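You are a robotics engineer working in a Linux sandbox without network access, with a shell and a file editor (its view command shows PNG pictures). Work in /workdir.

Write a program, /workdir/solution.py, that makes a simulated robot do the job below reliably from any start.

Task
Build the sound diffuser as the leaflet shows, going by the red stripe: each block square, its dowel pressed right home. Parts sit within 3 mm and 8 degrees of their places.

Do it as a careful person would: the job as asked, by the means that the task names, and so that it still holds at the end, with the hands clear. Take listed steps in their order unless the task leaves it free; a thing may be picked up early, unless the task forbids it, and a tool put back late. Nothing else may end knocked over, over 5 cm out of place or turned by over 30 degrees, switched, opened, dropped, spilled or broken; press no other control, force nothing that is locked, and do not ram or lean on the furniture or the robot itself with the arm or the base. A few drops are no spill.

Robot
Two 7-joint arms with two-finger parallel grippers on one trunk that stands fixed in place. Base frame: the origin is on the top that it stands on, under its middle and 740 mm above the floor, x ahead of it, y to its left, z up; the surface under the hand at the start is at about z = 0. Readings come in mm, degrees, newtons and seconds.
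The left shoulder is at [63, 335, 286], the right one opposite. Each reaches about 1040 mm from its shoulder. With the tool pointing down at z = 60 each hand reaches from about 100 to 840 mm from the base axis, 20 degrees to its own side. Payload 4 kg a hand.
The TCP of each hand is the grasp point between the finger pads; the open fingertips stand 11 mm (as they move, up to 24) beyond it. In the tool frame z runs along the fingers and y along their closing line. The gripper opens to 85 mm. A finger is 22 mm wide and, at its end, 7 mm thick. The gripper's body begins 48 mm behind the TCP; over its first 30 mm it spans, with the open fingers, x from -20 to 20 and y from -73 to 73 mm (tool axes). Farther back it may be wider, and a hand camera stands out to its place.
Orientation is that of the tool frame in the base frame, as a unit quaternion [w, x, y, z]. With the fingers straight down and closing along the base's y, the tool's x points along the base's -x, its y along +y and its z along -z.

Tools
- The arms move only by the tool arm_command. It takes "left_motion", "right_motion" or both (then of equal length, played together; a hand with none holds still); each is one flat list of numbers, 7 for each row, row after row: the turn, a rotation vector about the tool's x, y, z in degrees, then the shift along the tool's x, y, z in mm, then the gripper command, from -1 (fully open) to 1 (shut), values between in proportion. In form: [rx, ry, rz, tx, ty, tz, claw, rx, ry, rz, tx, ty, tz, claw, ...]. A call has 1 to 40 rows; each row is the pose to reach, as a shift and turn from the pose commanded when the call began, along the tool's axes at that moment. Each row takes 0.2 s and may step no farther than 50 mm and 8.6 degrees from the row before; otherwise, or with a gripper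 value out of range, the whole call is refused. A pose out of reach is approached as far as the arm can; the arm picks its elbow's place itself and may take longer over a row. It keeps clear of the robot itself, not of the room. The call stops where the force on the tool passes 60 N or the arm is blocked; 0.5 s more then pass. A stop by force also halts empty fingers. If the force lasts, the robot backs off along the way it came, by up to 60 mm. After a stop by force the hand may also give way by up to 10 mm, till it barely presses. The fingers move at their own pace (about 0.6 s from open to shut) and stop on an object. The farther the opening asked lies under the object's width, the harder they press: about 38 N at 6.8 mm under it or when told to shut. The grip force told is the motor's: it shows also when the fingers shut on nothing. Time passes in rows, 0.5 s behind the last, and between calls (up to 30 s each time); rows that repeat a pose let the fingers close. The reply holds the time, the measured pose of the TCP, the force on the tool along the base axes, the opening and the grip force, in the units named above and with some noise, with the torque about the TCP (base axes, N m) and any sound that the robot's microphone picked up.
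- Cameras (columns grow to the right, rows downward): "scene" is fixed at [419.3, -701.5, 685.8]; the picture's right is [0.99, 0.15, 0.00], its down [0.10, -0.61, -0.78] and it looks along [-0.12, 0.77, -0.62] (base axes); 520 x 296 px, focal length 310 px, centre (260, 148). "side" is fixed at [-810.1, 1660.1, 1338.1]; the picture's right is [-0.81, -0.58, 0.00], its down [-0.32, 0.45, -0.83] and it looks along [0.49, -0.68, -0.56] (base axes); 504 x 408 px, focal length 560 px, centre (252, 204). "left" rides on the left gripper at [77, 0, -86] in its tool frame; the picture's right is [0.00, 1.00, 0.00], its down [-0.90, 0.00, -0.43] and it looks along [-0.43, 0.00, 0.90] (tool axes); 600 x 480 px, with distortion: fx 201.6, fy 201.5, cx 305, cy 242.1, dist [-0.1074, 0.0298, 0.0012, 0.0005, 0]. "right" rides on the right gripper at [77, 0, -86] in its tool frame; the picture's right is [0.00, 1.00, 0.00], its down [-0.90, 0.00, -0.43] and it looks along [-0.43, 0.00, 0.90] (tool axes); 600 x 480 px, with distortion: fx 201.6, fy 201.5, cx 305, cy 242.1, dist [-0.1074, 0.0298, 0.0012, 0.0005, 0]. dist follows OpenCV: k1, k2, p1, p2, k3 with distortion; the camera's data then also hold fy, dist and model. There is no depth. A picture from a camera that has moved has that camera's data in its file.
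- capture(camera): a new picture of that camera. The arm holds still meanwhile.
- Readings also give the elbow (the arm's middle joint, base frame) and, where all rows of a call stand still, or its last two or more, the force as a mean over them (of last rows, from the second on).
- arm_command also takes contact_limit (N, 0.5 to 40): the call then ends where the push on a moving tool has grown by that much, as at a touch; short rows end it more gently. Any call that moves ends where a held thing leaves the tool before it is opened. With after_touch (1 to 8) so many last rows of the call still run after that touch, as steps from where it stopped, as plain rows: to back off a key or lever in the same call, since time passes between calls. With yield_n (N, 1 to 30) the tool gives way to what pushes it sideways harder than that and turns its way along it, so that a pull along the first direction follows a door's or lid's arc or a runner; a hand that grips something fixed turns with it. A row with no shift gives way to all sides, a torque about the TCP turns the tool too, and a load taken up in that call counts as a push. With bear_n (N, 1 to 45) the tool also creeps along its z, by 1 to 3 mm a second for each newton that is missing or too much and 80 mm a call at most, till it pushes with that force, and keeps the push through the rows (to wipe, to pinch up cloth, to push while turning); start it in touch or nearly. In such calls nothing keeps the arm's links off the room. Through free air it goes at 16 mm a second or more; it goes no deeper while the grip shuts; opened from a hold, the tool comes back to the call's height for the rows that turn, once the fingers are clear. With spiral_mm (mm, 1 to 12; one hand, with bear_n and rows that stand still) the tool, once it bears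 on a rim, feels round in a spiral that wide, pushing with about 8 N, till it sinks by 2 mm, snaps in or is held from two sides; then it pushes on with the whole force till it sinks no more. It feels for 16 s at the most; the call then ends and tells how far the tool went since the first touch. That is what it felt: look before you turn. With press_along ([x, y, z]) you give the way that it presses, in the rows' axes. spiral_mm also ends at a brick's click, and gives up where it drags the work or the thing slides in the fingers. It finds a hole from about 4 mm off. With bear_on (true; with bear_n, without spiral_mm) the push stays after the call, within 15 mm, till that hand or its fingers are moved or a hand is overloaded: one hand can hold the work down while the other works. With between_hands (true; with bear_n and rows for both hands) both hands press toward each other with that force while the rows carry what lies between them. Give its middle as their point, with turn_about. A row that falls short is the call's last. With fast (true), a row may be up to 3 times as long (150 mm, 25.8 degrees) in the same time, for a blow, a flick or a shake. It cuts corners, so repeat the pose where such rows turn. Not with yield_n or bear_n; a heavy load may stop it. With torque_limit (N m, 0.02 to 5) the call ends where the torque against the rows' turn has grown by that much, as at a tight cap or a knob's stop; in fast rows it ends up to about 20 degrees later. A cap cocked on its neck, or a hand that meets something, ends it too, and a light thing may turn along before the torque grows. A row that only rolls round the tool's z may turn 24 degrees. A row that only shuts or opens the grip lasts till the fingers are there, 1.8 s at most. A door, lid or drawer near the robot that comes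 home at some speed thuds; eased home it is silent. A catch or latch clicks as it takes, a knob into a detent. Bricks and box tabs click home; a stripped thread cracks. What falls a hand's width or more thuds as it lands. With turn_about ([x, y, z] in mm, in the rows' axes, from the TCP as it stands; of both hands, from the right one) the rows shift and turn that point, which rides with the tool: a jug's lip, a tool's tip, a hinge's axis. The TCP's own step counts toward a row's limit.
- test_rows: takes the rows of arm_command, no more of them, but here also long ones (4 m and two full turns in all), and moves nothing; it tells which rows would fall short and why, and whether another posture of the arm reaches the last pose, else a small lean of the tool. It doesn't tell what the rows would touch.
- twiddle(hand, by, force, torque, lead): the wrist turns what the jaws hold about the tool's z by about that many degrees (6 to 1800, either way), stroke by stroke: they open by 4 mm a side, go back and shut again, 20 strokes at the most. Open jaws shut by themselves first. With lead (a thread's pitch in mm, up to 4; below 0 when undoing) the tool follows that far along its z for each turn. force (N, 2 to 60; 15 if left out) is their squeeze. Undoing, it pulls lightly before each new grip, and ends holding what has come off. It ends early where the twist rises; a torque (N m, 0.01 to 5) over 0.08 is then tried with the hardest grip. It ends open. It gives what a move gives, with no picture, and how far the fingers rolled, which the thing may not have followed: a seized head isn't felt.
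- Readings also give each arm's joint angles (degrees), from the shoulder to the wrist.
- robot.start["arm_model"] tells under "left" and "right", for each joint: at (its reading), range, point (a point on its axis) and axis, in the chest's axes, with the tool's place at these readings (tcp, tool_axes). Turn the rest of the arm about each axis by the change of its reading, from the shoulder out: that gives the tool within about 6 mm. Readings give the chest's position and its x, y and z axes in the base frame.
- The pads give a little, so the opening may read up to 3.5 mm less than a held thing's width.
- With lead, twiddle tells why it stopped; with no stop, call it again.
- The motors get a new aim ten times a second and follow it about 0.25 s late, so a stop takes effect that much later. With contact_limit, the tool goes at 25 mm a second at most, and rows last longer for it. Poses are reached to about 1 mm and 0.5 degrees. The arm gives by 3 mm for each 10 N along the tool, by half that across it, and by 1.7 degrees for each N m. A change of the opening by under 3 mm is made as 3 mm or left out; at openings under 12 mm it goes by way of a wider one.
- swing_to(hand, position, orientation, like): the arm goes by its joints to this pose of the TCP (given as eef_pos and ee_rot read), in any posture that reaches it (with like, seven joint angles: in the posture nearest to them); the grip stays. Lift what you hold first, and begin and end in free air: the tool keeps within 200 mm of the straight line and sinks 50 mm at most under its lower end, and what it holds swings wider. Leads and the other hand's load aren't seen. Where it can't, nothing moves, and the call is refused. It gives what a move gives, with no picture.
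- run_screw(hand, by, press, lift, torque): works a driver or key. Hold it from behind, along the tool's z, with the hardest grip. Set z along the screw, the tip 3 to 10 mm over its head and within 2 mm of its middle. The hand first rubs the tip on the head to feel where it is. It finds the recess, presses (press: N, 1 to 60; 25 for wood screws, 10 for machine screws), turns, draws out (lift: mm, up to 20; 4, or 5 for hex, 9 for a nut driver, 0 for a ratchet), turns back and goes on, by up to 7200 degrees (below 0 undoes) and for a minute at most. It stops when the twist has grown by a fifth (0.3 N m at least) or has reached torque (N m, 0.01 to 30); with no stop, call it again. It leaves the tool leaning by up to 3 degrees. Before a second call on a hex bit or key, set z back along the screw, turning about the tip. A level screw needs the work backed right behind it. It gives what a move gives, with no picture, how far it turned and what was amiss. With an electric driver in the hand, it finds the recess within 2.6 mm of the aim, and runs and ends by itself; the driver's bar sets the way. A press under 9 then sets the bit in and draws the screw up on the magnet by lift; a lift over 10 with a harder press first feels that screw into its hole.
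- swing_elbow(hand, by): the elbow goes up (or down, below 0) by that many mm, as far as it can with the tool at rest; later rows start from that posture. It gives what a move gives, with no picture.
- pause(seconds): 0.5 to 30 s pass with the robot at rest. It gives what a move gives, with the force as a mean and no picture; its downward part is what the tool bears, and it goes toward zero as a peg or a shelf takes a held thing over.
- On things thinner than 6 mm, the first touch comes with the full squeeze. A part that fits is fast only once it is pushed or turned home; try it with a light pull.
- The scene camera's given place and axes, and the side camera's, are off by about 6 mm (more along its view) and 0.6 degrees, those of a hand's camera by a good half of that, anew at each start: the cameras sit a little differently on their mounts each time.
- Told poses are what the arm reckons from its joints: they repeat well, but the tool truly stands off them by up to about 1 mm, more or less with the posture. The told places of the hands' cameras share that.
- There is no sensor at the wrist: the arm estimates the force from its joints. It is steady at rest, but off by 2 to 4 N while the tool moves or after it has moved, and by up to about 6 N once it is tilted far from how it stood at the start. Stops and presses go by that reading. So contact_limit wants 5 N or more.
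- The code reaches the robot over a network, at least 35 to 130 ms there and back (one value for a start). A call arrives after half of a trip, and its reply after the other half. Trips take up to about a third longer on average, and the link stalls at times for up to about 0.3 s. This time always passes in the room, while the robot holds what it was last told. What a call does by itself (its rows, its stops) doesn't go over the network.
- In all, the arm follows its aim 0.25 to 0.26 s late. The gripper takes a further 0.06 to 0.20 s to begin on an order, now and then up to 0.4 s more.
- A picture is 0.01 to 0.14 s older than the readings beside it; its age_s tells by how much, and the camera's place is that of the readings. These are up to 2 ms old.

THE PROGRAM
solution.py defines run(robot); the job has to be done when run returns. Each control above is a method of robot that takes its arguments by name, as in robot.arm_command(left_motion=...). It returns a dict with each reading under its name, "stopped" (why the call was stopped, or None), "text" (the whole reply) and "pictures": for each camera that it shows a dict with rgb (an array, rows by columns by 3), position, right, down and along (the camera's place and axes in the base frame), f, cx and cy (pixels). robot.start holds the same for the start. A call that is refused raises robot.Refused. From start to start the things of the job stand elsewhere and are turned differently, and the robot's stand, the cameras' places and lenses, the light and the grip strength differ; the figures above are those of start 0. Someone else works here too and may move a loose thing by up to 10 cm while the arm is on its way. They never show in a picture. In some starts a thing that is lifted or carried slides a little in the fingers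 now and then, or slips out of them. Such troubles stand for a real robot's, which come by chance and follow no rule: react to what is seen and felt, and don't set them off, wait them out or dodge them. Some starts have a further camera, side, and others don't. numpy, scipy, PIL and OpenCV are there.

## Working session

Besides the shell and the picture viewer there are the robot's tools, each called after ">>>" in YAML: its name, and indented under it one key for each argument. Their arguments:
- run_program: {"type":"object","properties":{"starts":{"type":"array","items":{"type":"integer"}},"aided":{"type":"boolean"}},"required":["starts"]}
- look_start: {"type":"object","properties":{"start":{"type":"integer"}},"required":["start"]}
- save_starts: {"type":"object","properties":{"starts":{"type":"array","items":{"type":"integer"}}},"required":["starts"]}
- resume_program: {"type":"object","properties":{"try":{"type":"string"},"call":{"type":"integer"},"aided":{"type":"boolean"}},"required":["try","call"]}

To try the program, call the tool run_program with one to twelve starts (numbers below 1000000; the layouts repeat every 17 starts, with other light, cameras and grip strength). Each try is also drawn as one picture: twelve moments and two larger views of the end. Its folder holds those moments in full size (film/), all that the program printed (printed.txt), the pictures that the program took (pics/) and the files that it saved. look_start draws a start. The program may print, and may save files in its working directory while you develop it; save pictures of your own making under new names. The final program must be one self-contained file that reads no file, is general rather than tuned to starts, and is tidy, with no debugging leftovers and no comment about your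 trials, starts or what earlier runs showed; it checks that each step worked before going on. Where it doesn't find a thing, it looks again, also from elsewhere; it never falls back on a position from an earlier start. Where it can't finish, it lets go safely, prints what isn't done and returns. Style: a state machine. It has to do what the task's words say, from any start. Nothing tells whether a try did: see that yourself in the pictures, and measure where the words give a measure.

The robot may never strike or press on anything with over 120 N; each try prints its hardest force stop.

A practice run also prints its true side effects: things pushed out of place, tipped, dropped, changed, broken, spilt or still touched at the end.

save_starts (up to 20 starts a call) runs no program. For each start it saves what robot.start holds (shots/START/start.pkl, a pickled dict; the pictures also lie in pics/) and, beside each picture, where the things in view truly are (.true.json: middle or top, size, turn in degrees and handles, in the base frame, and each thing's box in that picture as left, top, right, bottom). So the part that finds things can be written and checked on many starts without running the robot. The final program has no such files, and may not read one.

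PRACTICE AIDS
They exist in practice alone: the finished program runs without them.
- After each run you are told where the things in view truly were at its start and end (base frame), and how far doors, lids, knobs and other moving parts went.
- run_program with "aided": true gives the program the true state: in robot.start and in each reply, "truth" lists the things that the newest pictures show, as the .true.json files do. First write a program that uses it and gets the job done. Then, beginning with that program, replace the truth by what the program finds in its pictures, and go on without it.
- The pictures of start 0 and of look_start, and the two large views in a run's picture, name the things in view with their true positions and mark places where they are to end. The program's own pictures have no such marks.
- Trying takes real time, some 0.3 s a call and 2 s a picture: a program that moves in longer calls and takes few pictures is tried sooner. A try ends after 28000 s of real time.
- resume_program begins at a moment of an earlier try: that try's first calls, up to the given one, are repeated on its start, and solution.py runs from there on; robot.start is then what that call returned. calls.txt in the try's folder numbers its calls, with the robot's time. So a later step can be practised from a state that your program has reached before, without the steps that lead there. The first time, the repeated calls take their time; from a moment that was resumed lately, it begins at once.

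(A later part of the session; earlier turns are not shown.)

```bash
cd /workdir && wc -l src/*.py solution.py && cat mk.sh && cat tr.sh && cat src/j_builder.py
```

```text
    57 src/a_head.py
   141 src/b_geometry.py
   128 src/c_arm.py
   307 src/d_view.py
   379 src/e_things.py
   170 src/f_table.py
   116 src/g_space.py
   140 src/h_motion.py
   301 src/i_plan.py
   380 src/j_builder.py
  2180 solution.py
  4299 total
#!/bin/bash
cd /workdir
cat src/[a-z]_*.py dev_tail.py > solution.py
[ -n "$1" ] && echo "$1" >> solution.py
(cat src/[a-z]_*.py; echo 'def note(*a): print("     ",*[f"{x:.2f}" if isinstance(x,(float,np.floating)) else x for x in a]) if VERBOSE else None'; echo 'VERBOSE=[]'; echo 'np.set_printoptions(precision=1, suppress=True, linewidth=250)') > lib.py
python3 -c "import solution"
#!/bin/bash
# tr.sh RUN FROM TO [grep]
awk -v a=$2 -v b=$3 '{if (match($0,/^   #[0-9]+/)) n=substr($0,5,RLENGTH-4)+0; if (n>=a && n<=b) print}' runs/*$1/trace.txt | grep -E "${4:-.}" | sed -E "s/stopped in row [0-9]+ \([a-z]+ hand\): //; s/the force on the tool changed by as much as was asked.* err.*/touch/; s/; the commanded.*//; s/arm_c //; s/\{'contact_limit': ([0-9]+)[.0]*\}/<\1/; s/ +/ /g; s/it sank and bears again, or is held from two sides/sank/" | cut -c1-150
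# ---------------------------------------------------------------------------------- the job

LOOKOUT_HEIGHT = 320.0
# Where each hand looks from (x, y, z, yaw; counted outward): usually, and if something is missing.
LOOKOUTS = (((260, 140, 320, 0), (380, 290, 330, 160), (200, 540, 320, 140), REST),
            ((230, 40, 310, 20), (430, 60, 340, 100), (500, 430, 330, 130), (260, 620, 310, 100)))
SEEK_FORCE, PUSH_FORCE = 10.0, 23.0  # with the block in the fingers
PRESS_FORCE = 35.0  # with the fingers on its top
ENTERED = DOWEL_LENGTH - 4.5  # a block that is less high above its seat has its dowel in the hole
MOST_SETBACKS, MOST_JOBS = 25, 60


class State(Enum):
    SURVEY = auto()
    CHOOSE = auto()
    APPROACH = auto()
    GRIP = auto()
    TUG = auto()
    CARRY = auto()
    LAY_DOWN = auto()
    ALIGN = auto()
    INSERT = auto()
    CHECK = auto()
    PRESS = auto()
    RECOVER = auto()
    INSPECT = auto()
    FINISH = auto()
    DONE = auto()


class Builder:
    """Each state is a method that does one step, checks it and names the next state."""

    def __init__(self, robot):
        link = Link(robot)
        self.arms = [Arm(link, "left"), Arm(link, "right")]
        self.table = Table()
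        self.planner = Planner(self.table, self.arms)
        self.rng = np.random.default_rng(0)
        self.arm = self.arms[0]  # the one at work
        self.job = self.placing = self.block = None
        self.pushed_home = False
        self.misses = self.setbacks = self.jobs_begun = 0

    def build(self):
        state = State.SURVEY
        while state is not State.DONE:
            try:
                state = getattr(self, state.name.lower())()
            except Hindered as reason:
                print(f"{state.name.lower()}: {reason}")
                self.setbacks += 1
                state = State.RECOVER if self.setbacks < MOST_SETBACKS else State.FINISH

    # ------------------------------------------------------------------------------ states

    def survey(self):
        """Finds everything anew, and looks again from elsewhere while something is missing."""
        for attempt in range(3):
            views = [view for arm in self.arms for view in self.look_around(arm, attempt)]
            if not self.table.find_fixtures(views):
                continue
            for arm in self.arms:
                if not arm.mount.calibrated:
                    views += self.calibrate(arm)
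            self.table.find_loose(views, self.arms, self.rng)
            missing = self.table.missing(self.arm.held)
            if not any(missing.values()) or (attempt and not missing.get(self.table.due)):
                break
        if self.table.backing is None:
            raise Hindered("the backing or the leaflet is not to be seen")
        return State.CARRY if self.arm.held else State.CHOOSE

    def choose(self):
        kind = self.table.due
        if kind is None:
            return State.INSPECT
        self.jobs_begun += 1
        if self.jobs_begun > MOST_JOBS:
            return State.FINISH
        for self.block in self.table.loose_of(kind):
            if self.table.cell_under(self.block):
                return State.PRESS
        self.job = self.planner.next_seating(kind) or self.planner.next_shifting(kind)
        if self.job is None:
            self.setbacks += MOST_SETBACKS // 3
            raise Hindered(f"no {kind} block is to be had")
        self.arm, self.block, self.misses = self.job.arm, self.job.block, 0
        return State.APPROACH

    def approach(self):
        """Brings the open hand near the block, looks closely and plans the grip anew."""
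        arm, block = self.arm, self.block
        for _ in range(3):
            self.clear_way(arm)
            self.travel(arm, self.job.joints, self.job.opening, block.pose @ self.job.grip)
            view = self.look(arm)
            self.table.confirm(view, arm)
            self.table.look_closely(block, view, self.rng)
            self.job = self.planner.job(arm, block, self.job.grips, self.job.goals)
            if self.job is None:
                break
            if arm.is_at(self.job.joints, 25):
                return State.GRIP
        return State.CHOOSE

    def grip(self):
        arm, block, job = self.arm, self.block, self.job
        tool = block.pose @ job.grip
        arm.set_opening(job.opening)
        if arm.feel(tool @ shift(z=10 - STAND_OFF), tool):
            arm.set_opening(0)
        if not arm.holds(job.grips.width):
            self.planner.setbacks.append(tool)
            arm.set_opening(job.opening)
            raise Hindered(f"the {block.kind} block was not caught")
        if job.grips.width < WIDTH:
            return State.TUG
        self.table.loose.remove(block)
        arm.take(block)
        self.withdraw(arm)
        self.measure_grip(self.look(arm))
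        return State.CARRY

    def tug(self):
        """Draws a block along the table by its dowel."""
        arm, block, job = self.arm, self.block, self.job
        start = arm.pose
        arm.feel(shift(z=1) @ job.placing.goal @ job.grip)
        block.pose = arm.pose @ inverse(start) @ block.pose
        return self.leave_lying(job.grips.width)

    def carry(self):
        """Takes the block above its hole or, if it cannot be seated as it is held, a bare place."""
        arm, block, planner = self.arm, self.block, self.planner
        choices = [partial(planner.resting_places, block, slant) for slant in (0, 20, 40)]
        if self.job.placing.cell and self.misses < 5:
            choices[:0] = [partial(planner.seats, block, cells)
                           for cells in ([self.job.placing.cell], self.table.open_cells(block.kind))]
        elif not self.job.placing.cell and not self.misses:
            choices.insert(0, lambda: self.job.goals)
        self.placing = next(filter(None, (planner.placing(arm, goals()) for goals in choices)), None)
        if self.placing is None:
            self.put_down_here()
            raise Hindered(f"there was no way to take the {block.kind} block anywhere")
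        self.clear_way(arm)
        self.travel(arm, self.placing.joints, aim=self.placing.goal @ arm.grip)
        return State.ALIGN if self.placing.cell else State.LAY_DOWN

    def lay_down(self):
        arm, block = self.arm, self.block
        view = self.look(arm)
        self.measure_grip(view)
        self.table.confirm(view, arm)
        arm.feel(shift(z=25) @ self.placing.goal @ arm.grip)
        arm.feel(shift(z=-20) @ self.placing.goal @ arm.grip, speed=15)
        arm.check_load()
        block.pose = arm.pose @ inverse(arm.grip)
        if block.pose[2, 3] > self.placing.goal[2, 3] + 8:
            self.planner.setbacks.append(self.placing.goal @ arm.grip)
            raise Hindered("something is in the way where the block was to lie")
        self.table.loose.append(block)
        return self.leave_lying(WIDTH)

    def align(self):
        """Measures block and backing in one picture, and again from just above the neighbours."""
        arm, cell = self.arm, self.placing.cell
        for last in (False, True):
            view = self.look(arm)
            self.measure_grip(view)
            self.table.confirm(view, arm)
            self.table.track_backing(view, arm)
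            placing = self.planner.placing(arm, self.planner.seats(self.block, [cell]))
            if placing is None or length(to_vector(inverse(placing.goal) @ self.placing.goal)) > 30:
                self.misses += 1
                self.withdraw(arm)
                return State.CARRY
            self.placing = placing
            stops = np.array([shift(z=self.rise()), shift(z=3) @ self.table.way_down(cell)[0]])
            if not last and not arm.feel(*stops @ placing.goal @ arm.grip):
                raise Hindered("the block met something above the backing")
        return State.INSERT

    def insert(self):
        """Lowers the block past its neighbours, feels for the hole and pushes the dowel in."""
        arm, cell = self.arm, self.placing.cell
        scatter = shift(*min(self.misses, 2) * self.rng.normal(0, (0.4, 0.4, 0)))
        self.pushed_home = False
        if arm.feel(*scatter @ self.table.way_down(cell) @ self.placing.goal @ arm.grip):
            self.pushed_home |= arm.bear_down(SEEK_FORCE, 1.6)
            note("rise", self.rise())
            if self.rise() > ENTERED:
                self.pushed_home |= arm.bear_down(PUSH_FORCE, 0.8, spiral_mm=4)
                note("rise", self.rise())
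            if self.rise() < ENTERED and not self.pushed_home:
                self.pushed_home |= arm.bear_down(PUSH_FORCE, 2.4)
                note("rise", self.rise())
        arm.check_load()
        if not self.pushed_home and self.rise() > ENTERED:
            self.misses += 1
            self.withdraw(arm)
            return State.ALIGN if self.misses < 5 else State.CARRY
        self.block.pose = shift(z=max(self.rise(), 0)) @ self.placing.goal
        self.table.loose.append(self.block)
        self.release(WIDTH)
        return State.CHECK

    def check(self):
        """Looks whether a block that was pushed home sits as it should, or else where it is."""
        arm, block, table = self.arm, self.block, self.table
        cell = table.cell_under(block)
        view = self.look(arm)
        table.confirm(view, arm)
        table.track_backing(view, arm)
        if self.pushed_home and table.shows_seated(block, cell, view):
            table.loose.remove(block)
            table.filled.append(cell)
        else:
            block.views = []
            table.look_closely(block, view, self.rng)
        return State.CHOOSE

    def press(self):
        """Presses with shut fingers on a block that stands in its hole."""
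        block = self.block
        top = shift(*place_of(block.pose @ shift(z=block.half[2])))
        sides = np.array([0, -1, 1])
        tools = (top @ turn("z", np.arange(0, 360, 30))[:, None] @ turn("y", 20 * sides) @ DOWN
                 @ shift(FINGER_HALF_WIDTH * sides, 0, -fingertip(0))).reshape(-1, 4, 4)
        ways = shift(z=np.array([35, 0])) @ tools[:, None]
        found = {arm: self.planner.reach(arm, ways, 8 * lean_cost(tools), hand_shape(0), [block])
                 for arm in self.arms}
        arm = self.arm = min(found, key=lambda arm: found[arm][0])
        _, way, joints = found[arm]
        if joints is None:
            raise Hindered(f"no hand gets at the top of the {block.kind} block")
        self.clear_way(arm)
        self.travel(arm, joints, 0, tools[way])
        arm.feel(shift(z=6) @ tools[way])
        snap = arm.bear_down(PRESS_FORCE, 3.6)
        proud = fingers(0).at(arm.pose).corners()[..., 2].min() - BOARD_TOP - HEIGHT[block.kind]
        note("proud", proud)
        self.pushed_home = snap or proud < 0.5 + 0.5 * block.times_pressed
        block.times_pressed += 1
        self.withdraw(arm)
        arm.set_opening(WIDTH + APPROACH_PLAY[0])
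        return State.CHECK

    def recover(self):
        """Gets the hand into free air after a setback."""
        arm = self.arm
        self.misses += 1
        if arm.held and not arm.holds(WIDTH):
            arm.held = None
        if self.planner.space(arm).hand_gaps(arm.pose, arm.shape) < SWING_GAP:
            self.withdraw(arm)
        return State.SURVEY

    def inspect(self):
        """Looks at the finished work once more."""
        arm = self.arm
        for view in self.look_at_backing(arm, 260, 1):
            self.table.confirm(view, arm)
        return State.FINISH

    def finish(self):
        with suppress(Hindered):
            if self.arm.held:
                self.misses = MOST_SETBACKS
                self.carry()
                self.lay_down()
        with suppress(Hindered):
            if self.arm.held:
                self.put_down_here()
        for arm in self.arms:
            with suppress(Hindered):
                self.travel(arm, arm.rest)
        left = [f"{PLAN[cell]} block in column {cell[0] + 1}, row {cell[1] + 1} from the stripe"
                for cell in PLAN if cell not in self.table.filled]
        print("Not done: " + "; ".join(left) if left else "All ten blocks are home.")
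        return State.DONE

    # ------------------------------------------------------------------------------ moving

    def travel(self, arm, joints, opening=None, aim=None):
        """Swings to a posture by a clear way. If there is none, the aim is avoided from then on."""
        shape = arm.shape if opening is None else arm.shape + hand_shape(opening)
        if not arm.is_at(joints):
            route = self.planner.space(arm, other_at_rest=False).route(arm.joints, joints, shape, self.rng)
            if route is None:
                self.planner.setbacks += [] if aim is None else [aim]
                raise NoWay(f"there is no clear way for the {arm.side} arm")
            for stop in route:
                arm.swing(stop)
                arm.check_load()
        if opening is not None:
            arm.set_opening(opening)

    def clear_way(self, arm):
        other = self.planner.other(arm)
        self.travel(other, other.rest)

    def withdraw(self, arm):
        if not arm.feel(self.planner.way_out(arm), force=15):
            raise Hindered(f"the {arm.side} hand met something as it drew back")
        arm.check_load()

    def release(self, width):
        self.arm.ease_off()
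        self.arm.set_opening(width + RELEASE_PLAY)
        self.arm.held = None
        self.withdraw(self.arm)

    def leave_lying(self, width):
        block = self.block
        block.times_shifted += 1
        block.views = []
        self.release(width)
        view = self.look(self.arm)
        self.table.confirm(view, self.arm)
        self.table.look_closely(block, view, self.rng)
        return State.CHOOSE

    def put_down_here(self):
        arm = self.arm
        while arm.pose[2, 3] > 0 and arm.feel(shift(z=-100) @ arm.pose):
            arm.check_load()
        self.release(WIDTH)

    def rise(self):
        """How high the held block is above its goal."""
        return (self.arm.pose @ inverse(self.arm.grip))[2, 3] - self.placing.goal[2, 3]

    # ------------------------------------------------------------------------------ looking

    def look(self, arm):
        other = self.planner.other(arm)
        return arm.look(other.boxes(other.joints) + MAST)

    def look_from(self, arm, poses):
        """The view from the handiest of the poses, in a list that is empty if none can be reached."""
        joints = self.planner.reach(arm, poses[:, None], np.zeros(len(poses)), arm.shape)[2]
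        if joints is not None:
            with suppress(NoWay):
                self.clear_way(arm)
                self.travel(arm, joints, None if arm.held else FULL_OPENING)
                return [self.look(arm)]
        return []

    def look_around(self, arm, attempt):
        if self.table.backing is None:
            for each in self.arms:
                if each.pose[2, 3] < LOOKOUT_HEIGHT - 15:
                    each.glide(shift(z=LOOKOUT_HEIGHT - each.pose[2, 3]) @ each.pose, speed=150)
        lookouts = LOOKOUTS[attempt % 2] + (attempt > 1) * self.rng.normal(0, (40, 40, 0, 20), (4, 4))
        return [view for place in lookouts for view in self.look_from(arm, arm.own_side(*place)[None])]

    def look_at_backing(self, arm, height, count):
        x, y, _ = place_of(self.table.backing)
        views = []
        for yaw, lean in ((100, -15), (50, 12), (5, 0))[-count:]:
            yaws = yaw + self.rng.uniform(-10, 10) + np.array([0, 15])
            poses = arm.own_side(x - 10, arm.outward * y, height, yaws) @ turn("y", lean)
            views += self.look_from(arm, poses)
        return views

    def calibrate(self, arm):
        views = self.look_at_backing(arm, 185, 3)
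        if not self.table.calibrate(views):
            raise Hindered(f"the {arm.side} camera's views of the backing disagree")
        return views

    def measure_grip(self, view):
        arm = self.arm
        arm.check_load()
        arm.grip = find_grip(view, arm.held.kind, arm.grip)


def run(robot):
    Builder(robot).build()
```

>>> run_program:
  starts: [0,1,2,3,4,16]
  aided: true

```text
start 0: the program ran to its end; ended at 674 s after 322 calls; force stops 0; side effects: none; picture: runs/011_start0/film.png
truly, at the start (base frame, mm): diffuser backing middle [306.0, 173.0, 10.0], turned -80.0 degrees; long block middle [290.0, 420.0, 59.0], turned -90.0 degrees; tall block middle [375.0, 470.0, 74.0], turned -90.0 degrees; short block middle [124.0, 477.0, 22.0], turned 89.0 degrees; medium block middle [205.0, 370.0, 44.0], turned -90.0 degrees; short block middle [107.0, -109.0, 22.0], turned -110.0 degrees; medium block middle [290.0, -80.0, 44.0], turned -90.0 degrees; long block middle [375.0, 370.0, 59.0], turned -90.0 degrees; short block middle [205.0, -30.0, 29.0], turned -90.0 degrees; tall block middle [484.0, -239.0, 20.0], turned 45.0 degrees; long block middle [490.0, -62.0, 20.0], turned -7.0 degrees; block rack middle [290.0, 420.0, 10.0], turned -90.0 degrees; diffuser leaflet middle [560.0, 223.0, 133.0], turned -89.0 degrees; red mini jack plug middle [419.0, 650.0, 13.0], turned -90.0 degrees; red mini jack plug middle [419.0, 680.0, 13.0], turned -90.0 degrees; yellow mini jack plug middle [419.0, 708.0, 13.0], turned -90.0 degrees
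truly, at the end (base frame, mm): diffuser backing middle [306.0, 174.0, 10.0], turned -81.0 degrees; long block middle [344.0, 202.0, 59.0], turned -80.0 degrees; tall block middle [261.0, 188.0, 74.0], turned -80.0 degrees; short block middle [254.0, 229.0, 29.0], turned 10.0 degrees; medium block middle [295.0, 236.0, 44.0], turned -80.0 degrees; short block middle [358.0, 119.0, 29.0], turned -82.0 degrees; medium block middle [309.0, 153.0, 44.0], turned -81.0 degrees; long block middle [268.0, 147.0, 59.0], turned -171.0 degrees; short block middle [302.0, 195.0, 29.0], turned -81.0 degrees; tall block middle [351.0, 160.0, 74.0], turned -81.0 degrees; long block middle [316.0, 112.0, 59.0], turned 99.0 degrees; block rack middle [290.0, 420.0, 10.0], turned -90.0 degrees; red synthesizer lead middle [296.0, 665.0, 10.0]; yellow synthesizer lead middle [297.0, 723.0, 10.0]; red mini jack plug middle [419.0, 680.0, 13.0], turned -90.0 degrees; small lead board middle [320.0, 723.0, 4.0], turned -90.0 degrees
[322] All ten blocks are home.
sim time 674.1 calls 322

start 1: the program ran to its end; ended at 617 s after 305 calls; force stops 0; side effects: none; picture: runs/011_start1/film.png
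truly, at the start (base frame, mm): diffuser backing middle [312.0, -171.0, 10.0], turned 14.0 degrees; long block middle [289.0, 123.0, 59.0], turned -95.0 degrees; tall block middle [379.0, 165.0, 74.0], turned -95.0 degrees; short block middle [57.0, 112.0, 22.0], turned -104.0 degrees; medium block middle [200.0, 81.0, 44.0], turned -95.0 degrees; short block middle [124.0, -487.0, 22.0], turned -13.0 degrees; medium block middle [290.0, -380.0, 44.0], turned -90.0 degrees; long block middle [455.0, 71.0, 40.0], turned 88.0 degrees; short block middle [205.0, -330.0, 29.0], turned -90.0 degrees; tall block middle [497.0, -417.0, 20.0], turned -89.0 degrees; long block middle [375.0, -330.0, 59.0], turned -90.0 degrees; diffuser leaflet middle [566.0, -73.0, 133.0], turned -93.0 degrees; block rack middle [289.0, 123.0, 10.0], turned -95.0 degrees; block stand middle [290.0, -380.0, 10.0], turned -90.0 degrees
truly, at the end (base frame, mm): diffuser backing middle [312.0, -172.0, 10.0], turned 14.0 degrees; long block middle [343.0, -207.0, 59.0], turned -165.0 degrees; tall block middle [323.0, -126.0, 74.0], turned -166.0 degrees; short block middle [363.0, -116.0, 29.0], turned -166.0 degrees; medium block middle [251.0, -187.0, 44.0], turned -76.0 degrees; short block middle [292.0, -177.0, 29.0], turned 14.0 degrees; medium block middle [333.0, -167.0, 44.0], turned -76.0 degrees; long block middle [282.0, -136.0, 59.0], turned 15.0 degrees; short block middle [262.0, -228.0, 29.0], turned -76.0 degrees; tall block middle [302.0, -218.0, 74.0], turned -75.0 degrees; long block middle [373.0, -156.0, 59.0], turned -75.0 degrees; pink synthesizer lead middle [296.0, 481.0, 10.0]; yellow synthesizer lead middle [297.0, 423.0, 10.0]; small lead board middle [320.0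, 423.0, 4.0], turned -90.0 degrees; block stand middle [290.0, -380.0, 10.0], turned -90.0 degrees; yellow mini jack plug middle [419.0, 438.0, 13.0], turned -90.0 degrees
[305] All ten blocks are home.
sim time 617.0 calls 305

start 2: the program ran to its end; ended at 894 s after 409 calls; force stops 0; side effects: none; picture: runs/011_start2/film.png
truly, at the start (base frame, mm): diffuser backing middle [292.0, -121.0, 10.0], turned -110.0 degrees; long block middle [290.0, 120.0, 59.0], turned -90.0 degrees; tall block middle [374.0, 309.0, 26.0], turned -88.0 degrees; short block middle [107.0, 192.0, 22.0], turned -141.0 degrees; medium block middle [205.0, 70.0, 44.0], turned -90.0 degrees; short block middle [110.0, -468.0, 22.0], turned 30.0 degrees; medium block middle [290.0, -380.0, 44.0], turned -90.0 degrees; long block middle [492.0, 109.0, 20.0], turned 103.0 degrees; short block middle [208.0, -248.0, 20.0], turned 177.0 degrees; tall block middle [375.0, -430.0, 74.0], turned -90.0 degrees; long block middle [461.0, -304.0, 40.0], turned 178.0 degrees; diffuser leaflet middle [576.0, -162.0, 133.0], turned -89.0 degrees; block stand middle [290.0, -380.0, 10.0], turned -90.0 degrees; block rack middle [290.0, 120.0, 10.0], turned -90.0 degrees
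truly, at the end (base frame, mm): diffuser backing middle [292.0, -122.0, 10.0], turned -110.0 degrees; long block middle [246.0, -128.0, 59.0], turned -110.0 degrees; tall block middle [260.0, -88.0, 74.0], turned 71.0 degrees; short block middle [299.0, -102.0, 29.0], turned 161.0 degrees; medium block middle [313.0, -63.0, 44.0], turned -110.0 degrees; short block middle [311.0, -195.0, 29.0], turned 70.0 degrees; medium block middle [285.0, -142.0, 44.0], turned -109.0 degrees; long block middle [339.0, -116.0, 59.0], turned -20.0 degrees; short block middle [274.0, -49.0, 29.0], turned -19.0 degrees; tall block middle [325.0, -156.0, 74.0], turned -20.0 degrees; long block middle [271.0, -181.0, 59.0], turned -19.0 degrees; pink synthesizer lead middle [296.0, 481.0, 10.0]; yellow synthesizer lead middle [296.0, 423.0, 10.0]; small lead board middle [320.0, 423.0, 4.0], turned -90.0 degrees; pink mini jack plug middle [419.0, 496.0, 13.0], turned -90.0 degrees; block stand middle [290.0, -380.0, 10.0], turned -90.0 degrees
[54] grip: the short block was not caught
[160] carry: the right arm fell short: stopped (right hand): the held thing left the tool; the commanded pose is now the measured one
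[409] All ten blocks are home.
sim time 893.5 calls 409

start 3: the program ran to its end; ended at 792 s after 382 calls; force stops 0; side effects: none; picture: runs/011_start3/film.png
truly, at the start (base frame, mm): diffuser backing middle [314.0, -132.0, 10.0], turned -111.0 degrees; long block middle [290.0, 120.0, 59.0], turned -90.0 degrees; tall block middle [492.0, 246.0, 20.0], turned 119.0 degrees; short block middle [139.0, 190.0, 20.0], turned -112.0 degrees; medium block middle [205.0, 70.0, 44.0], turned -90.0 degrees; short block middle [90.0, -453.0, 22.0], turned -17.0 degrees; medium block middle [299.0, -384.0, 44.0], turned -83.0 degrees; long block middle [375.0, 70.0, 59.0], turned -90.0 degrees; short block middle [209.0, -344.0, 29.0], turned -83.0 degrees; tall block middle [389.0, -424.0, 74.0], turned -83.0 degrees; long block middle [378.0, -324.0, 59.0], turned -83.0 degrees; diffuser leaflet middle [557.0, -134.0, 133.0], turned -89.0 degrees; block stand middle [299.0, -384.0, 10.0], turned -83.0 degrees; block rack middle [290.0, 120.0, 10.0], turned -90.0 degrees
truly, at the end (base frame, mm): diffuser backing middle [314.0, -131.0, 10.0], turned -111.0 degrees; long block middle [267.0, -136.0, 59.0], turned -111.0 degrees; tall block middle [346.0, -165.0, 74.0], turned 68.0 degrees; short block middle [321.0, -112.0, 29.0], turned 159.0 degrees; medium block middle [336.0, -73.0, 44.0], turned -111.0 degrees; short block middle [297.0, -58.0, 29.0], turned 70.0 degrees; medium block middle [306.0, -151.0, 44.0], turned -21.0 degrees; long block middle [361.0, -126.0, 59.0], turned -110.0 degrees; short block middle [330.0, -205.0, 29.0], turned -110.0 degrees; tall block middle [282.0, -96.0, 74.0], turned -111.0 degrees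; long block middle [291.0, -190.0, 59.0], turned -111.0 degrees; pink synthesizer lead middle [296.0, 481.0, 10.0]; yellow synthesizer lead middle [297.0, 423.0, 10.0]; small lead board middle [320.0, 423.0, 4.0], turned -90.0 degrees; block stand middle [299.0, -384.0, 10.0], turned -83.0 degrees; pink mini jack plug middle [419.0, 496.0, 13.0], turned -90.0 degrees
[256] grip: the right hand met something as it drew back
[382] All ten blocks are home.
sim time 791.5 calls 382

start 4: the program ran to its end; ended at 1132 s after 559 calls; force stops 0; side effects: tile block is still touched; picture: runs/011_start4/film.png
truly, at the start (base frame, mm): diffuser backing middle [302.0, -81.0, 10.0], turned -57.0 degrees; long block middle [290.0, 170.0, 59.0], turned -90.0 degrees; tall block middle [291.0, 335.0, 25.0], turned 92.0 degrees; short block middle [94.0, 221.0, 22.0], turned -164.0 degrees; medium block middle [205.0, 120.0, 44.0], turned -90.0 degrees; short block middle [158.0, -385.0, 21.0], turned 42.0 degrees; medium block middle [289.0, -331.0, 44.0], turned -86.0 degrees; long block middle [477.0, 198.0, 20.0], turned -45.0 degrees; short block middle [201.0, -287.0, 29.0], turned -86.0 degrees; tall block middle [492.0, -387.0, 20.0], turned 92.0 degrees; long block middle [370.0, -275.0, 59.0], turned -86.0 degrees; diffuser leaflet middle [574.0, -66.0, 133.0], turned -90.0 degrees; block stand middle [289.0, -331.0, 10.0], turned -86.0 degrees; block rack middle [290.0, 170.0, 10.0], turned -90.0 degrees
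truly, at the end (base frame, mm): diffuser backing middle [302.0, -81.0, 10.0], turned -56.0 degrees; long block middle [279.0, -122.0, 59.0], turned -56.0 degrees; tall block middle [293.0, 555.0, 276.0], turned -110.0 degrees; short block middle [372.0, -110.0, 29.0], turned 124.0 degrees; medium block middle [267.0, -29.0, 44.0], turned 34.0 degrees; short block middle [290.0, -64.0, 29.0], turned 34.0 degrees; medium block middle [313.0, -99.0, 44.0], turned 33.0 degrees; long block middle [326.0, -40.0, 59.0], turned -146.0 degrees; short block middle [232.0, -52.0, 29.0], turned -56.0 degrees; tall block middle [492.0, -387.0, 20.0], turned 92.0 degrees; long block middle [337.0, -133.0, 59.0], turned -57.0 degrees; pink synthesizer lead middle [296.0, 531.0, 10.0]; yellow synthesizer lead middle [297.0, 473.0, 10.0]; small lead board middle [320.0, 473.0, 4.0], turned -90.0 degrees; red synthesizer lead middle [296.0, 415.0, 10.0]; pink mini jack plug middle [419.0, 516.0, 13.0], turned -90.0 degrees
[131] carry: the right arm fell short: stopped (right hand): the held thing left the tool; the commanded pose is now the measured one
[326] carry: swing_to was refused: it found no way there; nothing moved
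[352] carry: swing_to was refused: it found no way there; nothing moved
[506] carry: swing_to was refused: it found no way there; nothing moved
[530] carry: swing_to was refused: it found no way there; nothing moved
[554] carry: swing_to was refused: it found no way there; nothing moved
sim time 1130.4 calls 554

start 16: the program did not end by itself; ended at 427 s after 211 calls; force stops 0; side effects: none; picture: runs/011_start16/film.png
truly, at the start (base frame, mm): diffuser backing middle [253.0, -91.0, 10.0], turned -15.0 degrees; long block middle [290.0, 120.0, 59.0], turned -90.0 degrees; tall block middle [396.0, 305.0, 29.0], turned -100.0 degrees; short block middle [111.0, 206.0, 22.0], turned -134.0 degrees; medium block middle [205.0, 70.0, 44.0], turned -90.0 degrees; short block middle [126.0, -505.0, 22.0], turned -163.0 degrees; medium block middle [290.0, -380.0, 44.0], turned -90.0 degrees; long block middle [375.0, 70.0, 59.0], turned -90.0 degrees; short block middle [199.0, -263.0, 20.0], turned 169.0 degrees; tall block middle [406.0, -558.0, 20.0], turned -177.0 degrees; long block middle [421.0, -213.0, 20.0], turned -17.0 degrees; diffuser leaflet middle [570.0, -99.0, 133.0], turned -93.0 degrees; block stand middle [290.0, -380.0, 10.0], turned -90.0 degrees; block rack middle [290.0, 120.0, 10.0], turned -90.0 degrees
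truly, at the end (base frame, mm): diffuser backing middle [253.0, -92.0, 10.0], turned -15.0 degrees; long block middle [314.0, -108.0, 59.0], turned -104.0 degrees; tall block middle [396.0, 305.0, 29.0], turned -100.0 degrees; short block middle [324.0, -67.0, 29.0], turned 165.0 degrees; medium block middle [273.0, -97.0, 44.0], turned -105.0 degrees; short block middle [181.0, -117.0, 29.0], turned -105.0 degrees; medium block middle [192.0, -76.0, 44.0], turned -104.0 degrees; long block middle [244.0, -46.0, 59.0], turned -104.0 degrees; short block middle [233.0, -87.0, 29.0], turned -15.0 degrees; tall block middle [406.0, -558.0, 20.0], turned -177.0 degrees; long block middle [421.0, -213.0, 20.0], turned -17.0 degrees; block rack middle [290.0, 120.0, 10.0], turned -90.0 degrees; pink synthesizer lead middle [296.0, 481.0, 10.0]; diffuser leaflet middle [570.0, -99.0, 133.0], turned -93.0 degrees; yellow synthesizer lead middle [297.0, 423.0, 10.0]; small lead board middle [320.0, 423.0, 4.0], turned -90.0 degrees
```

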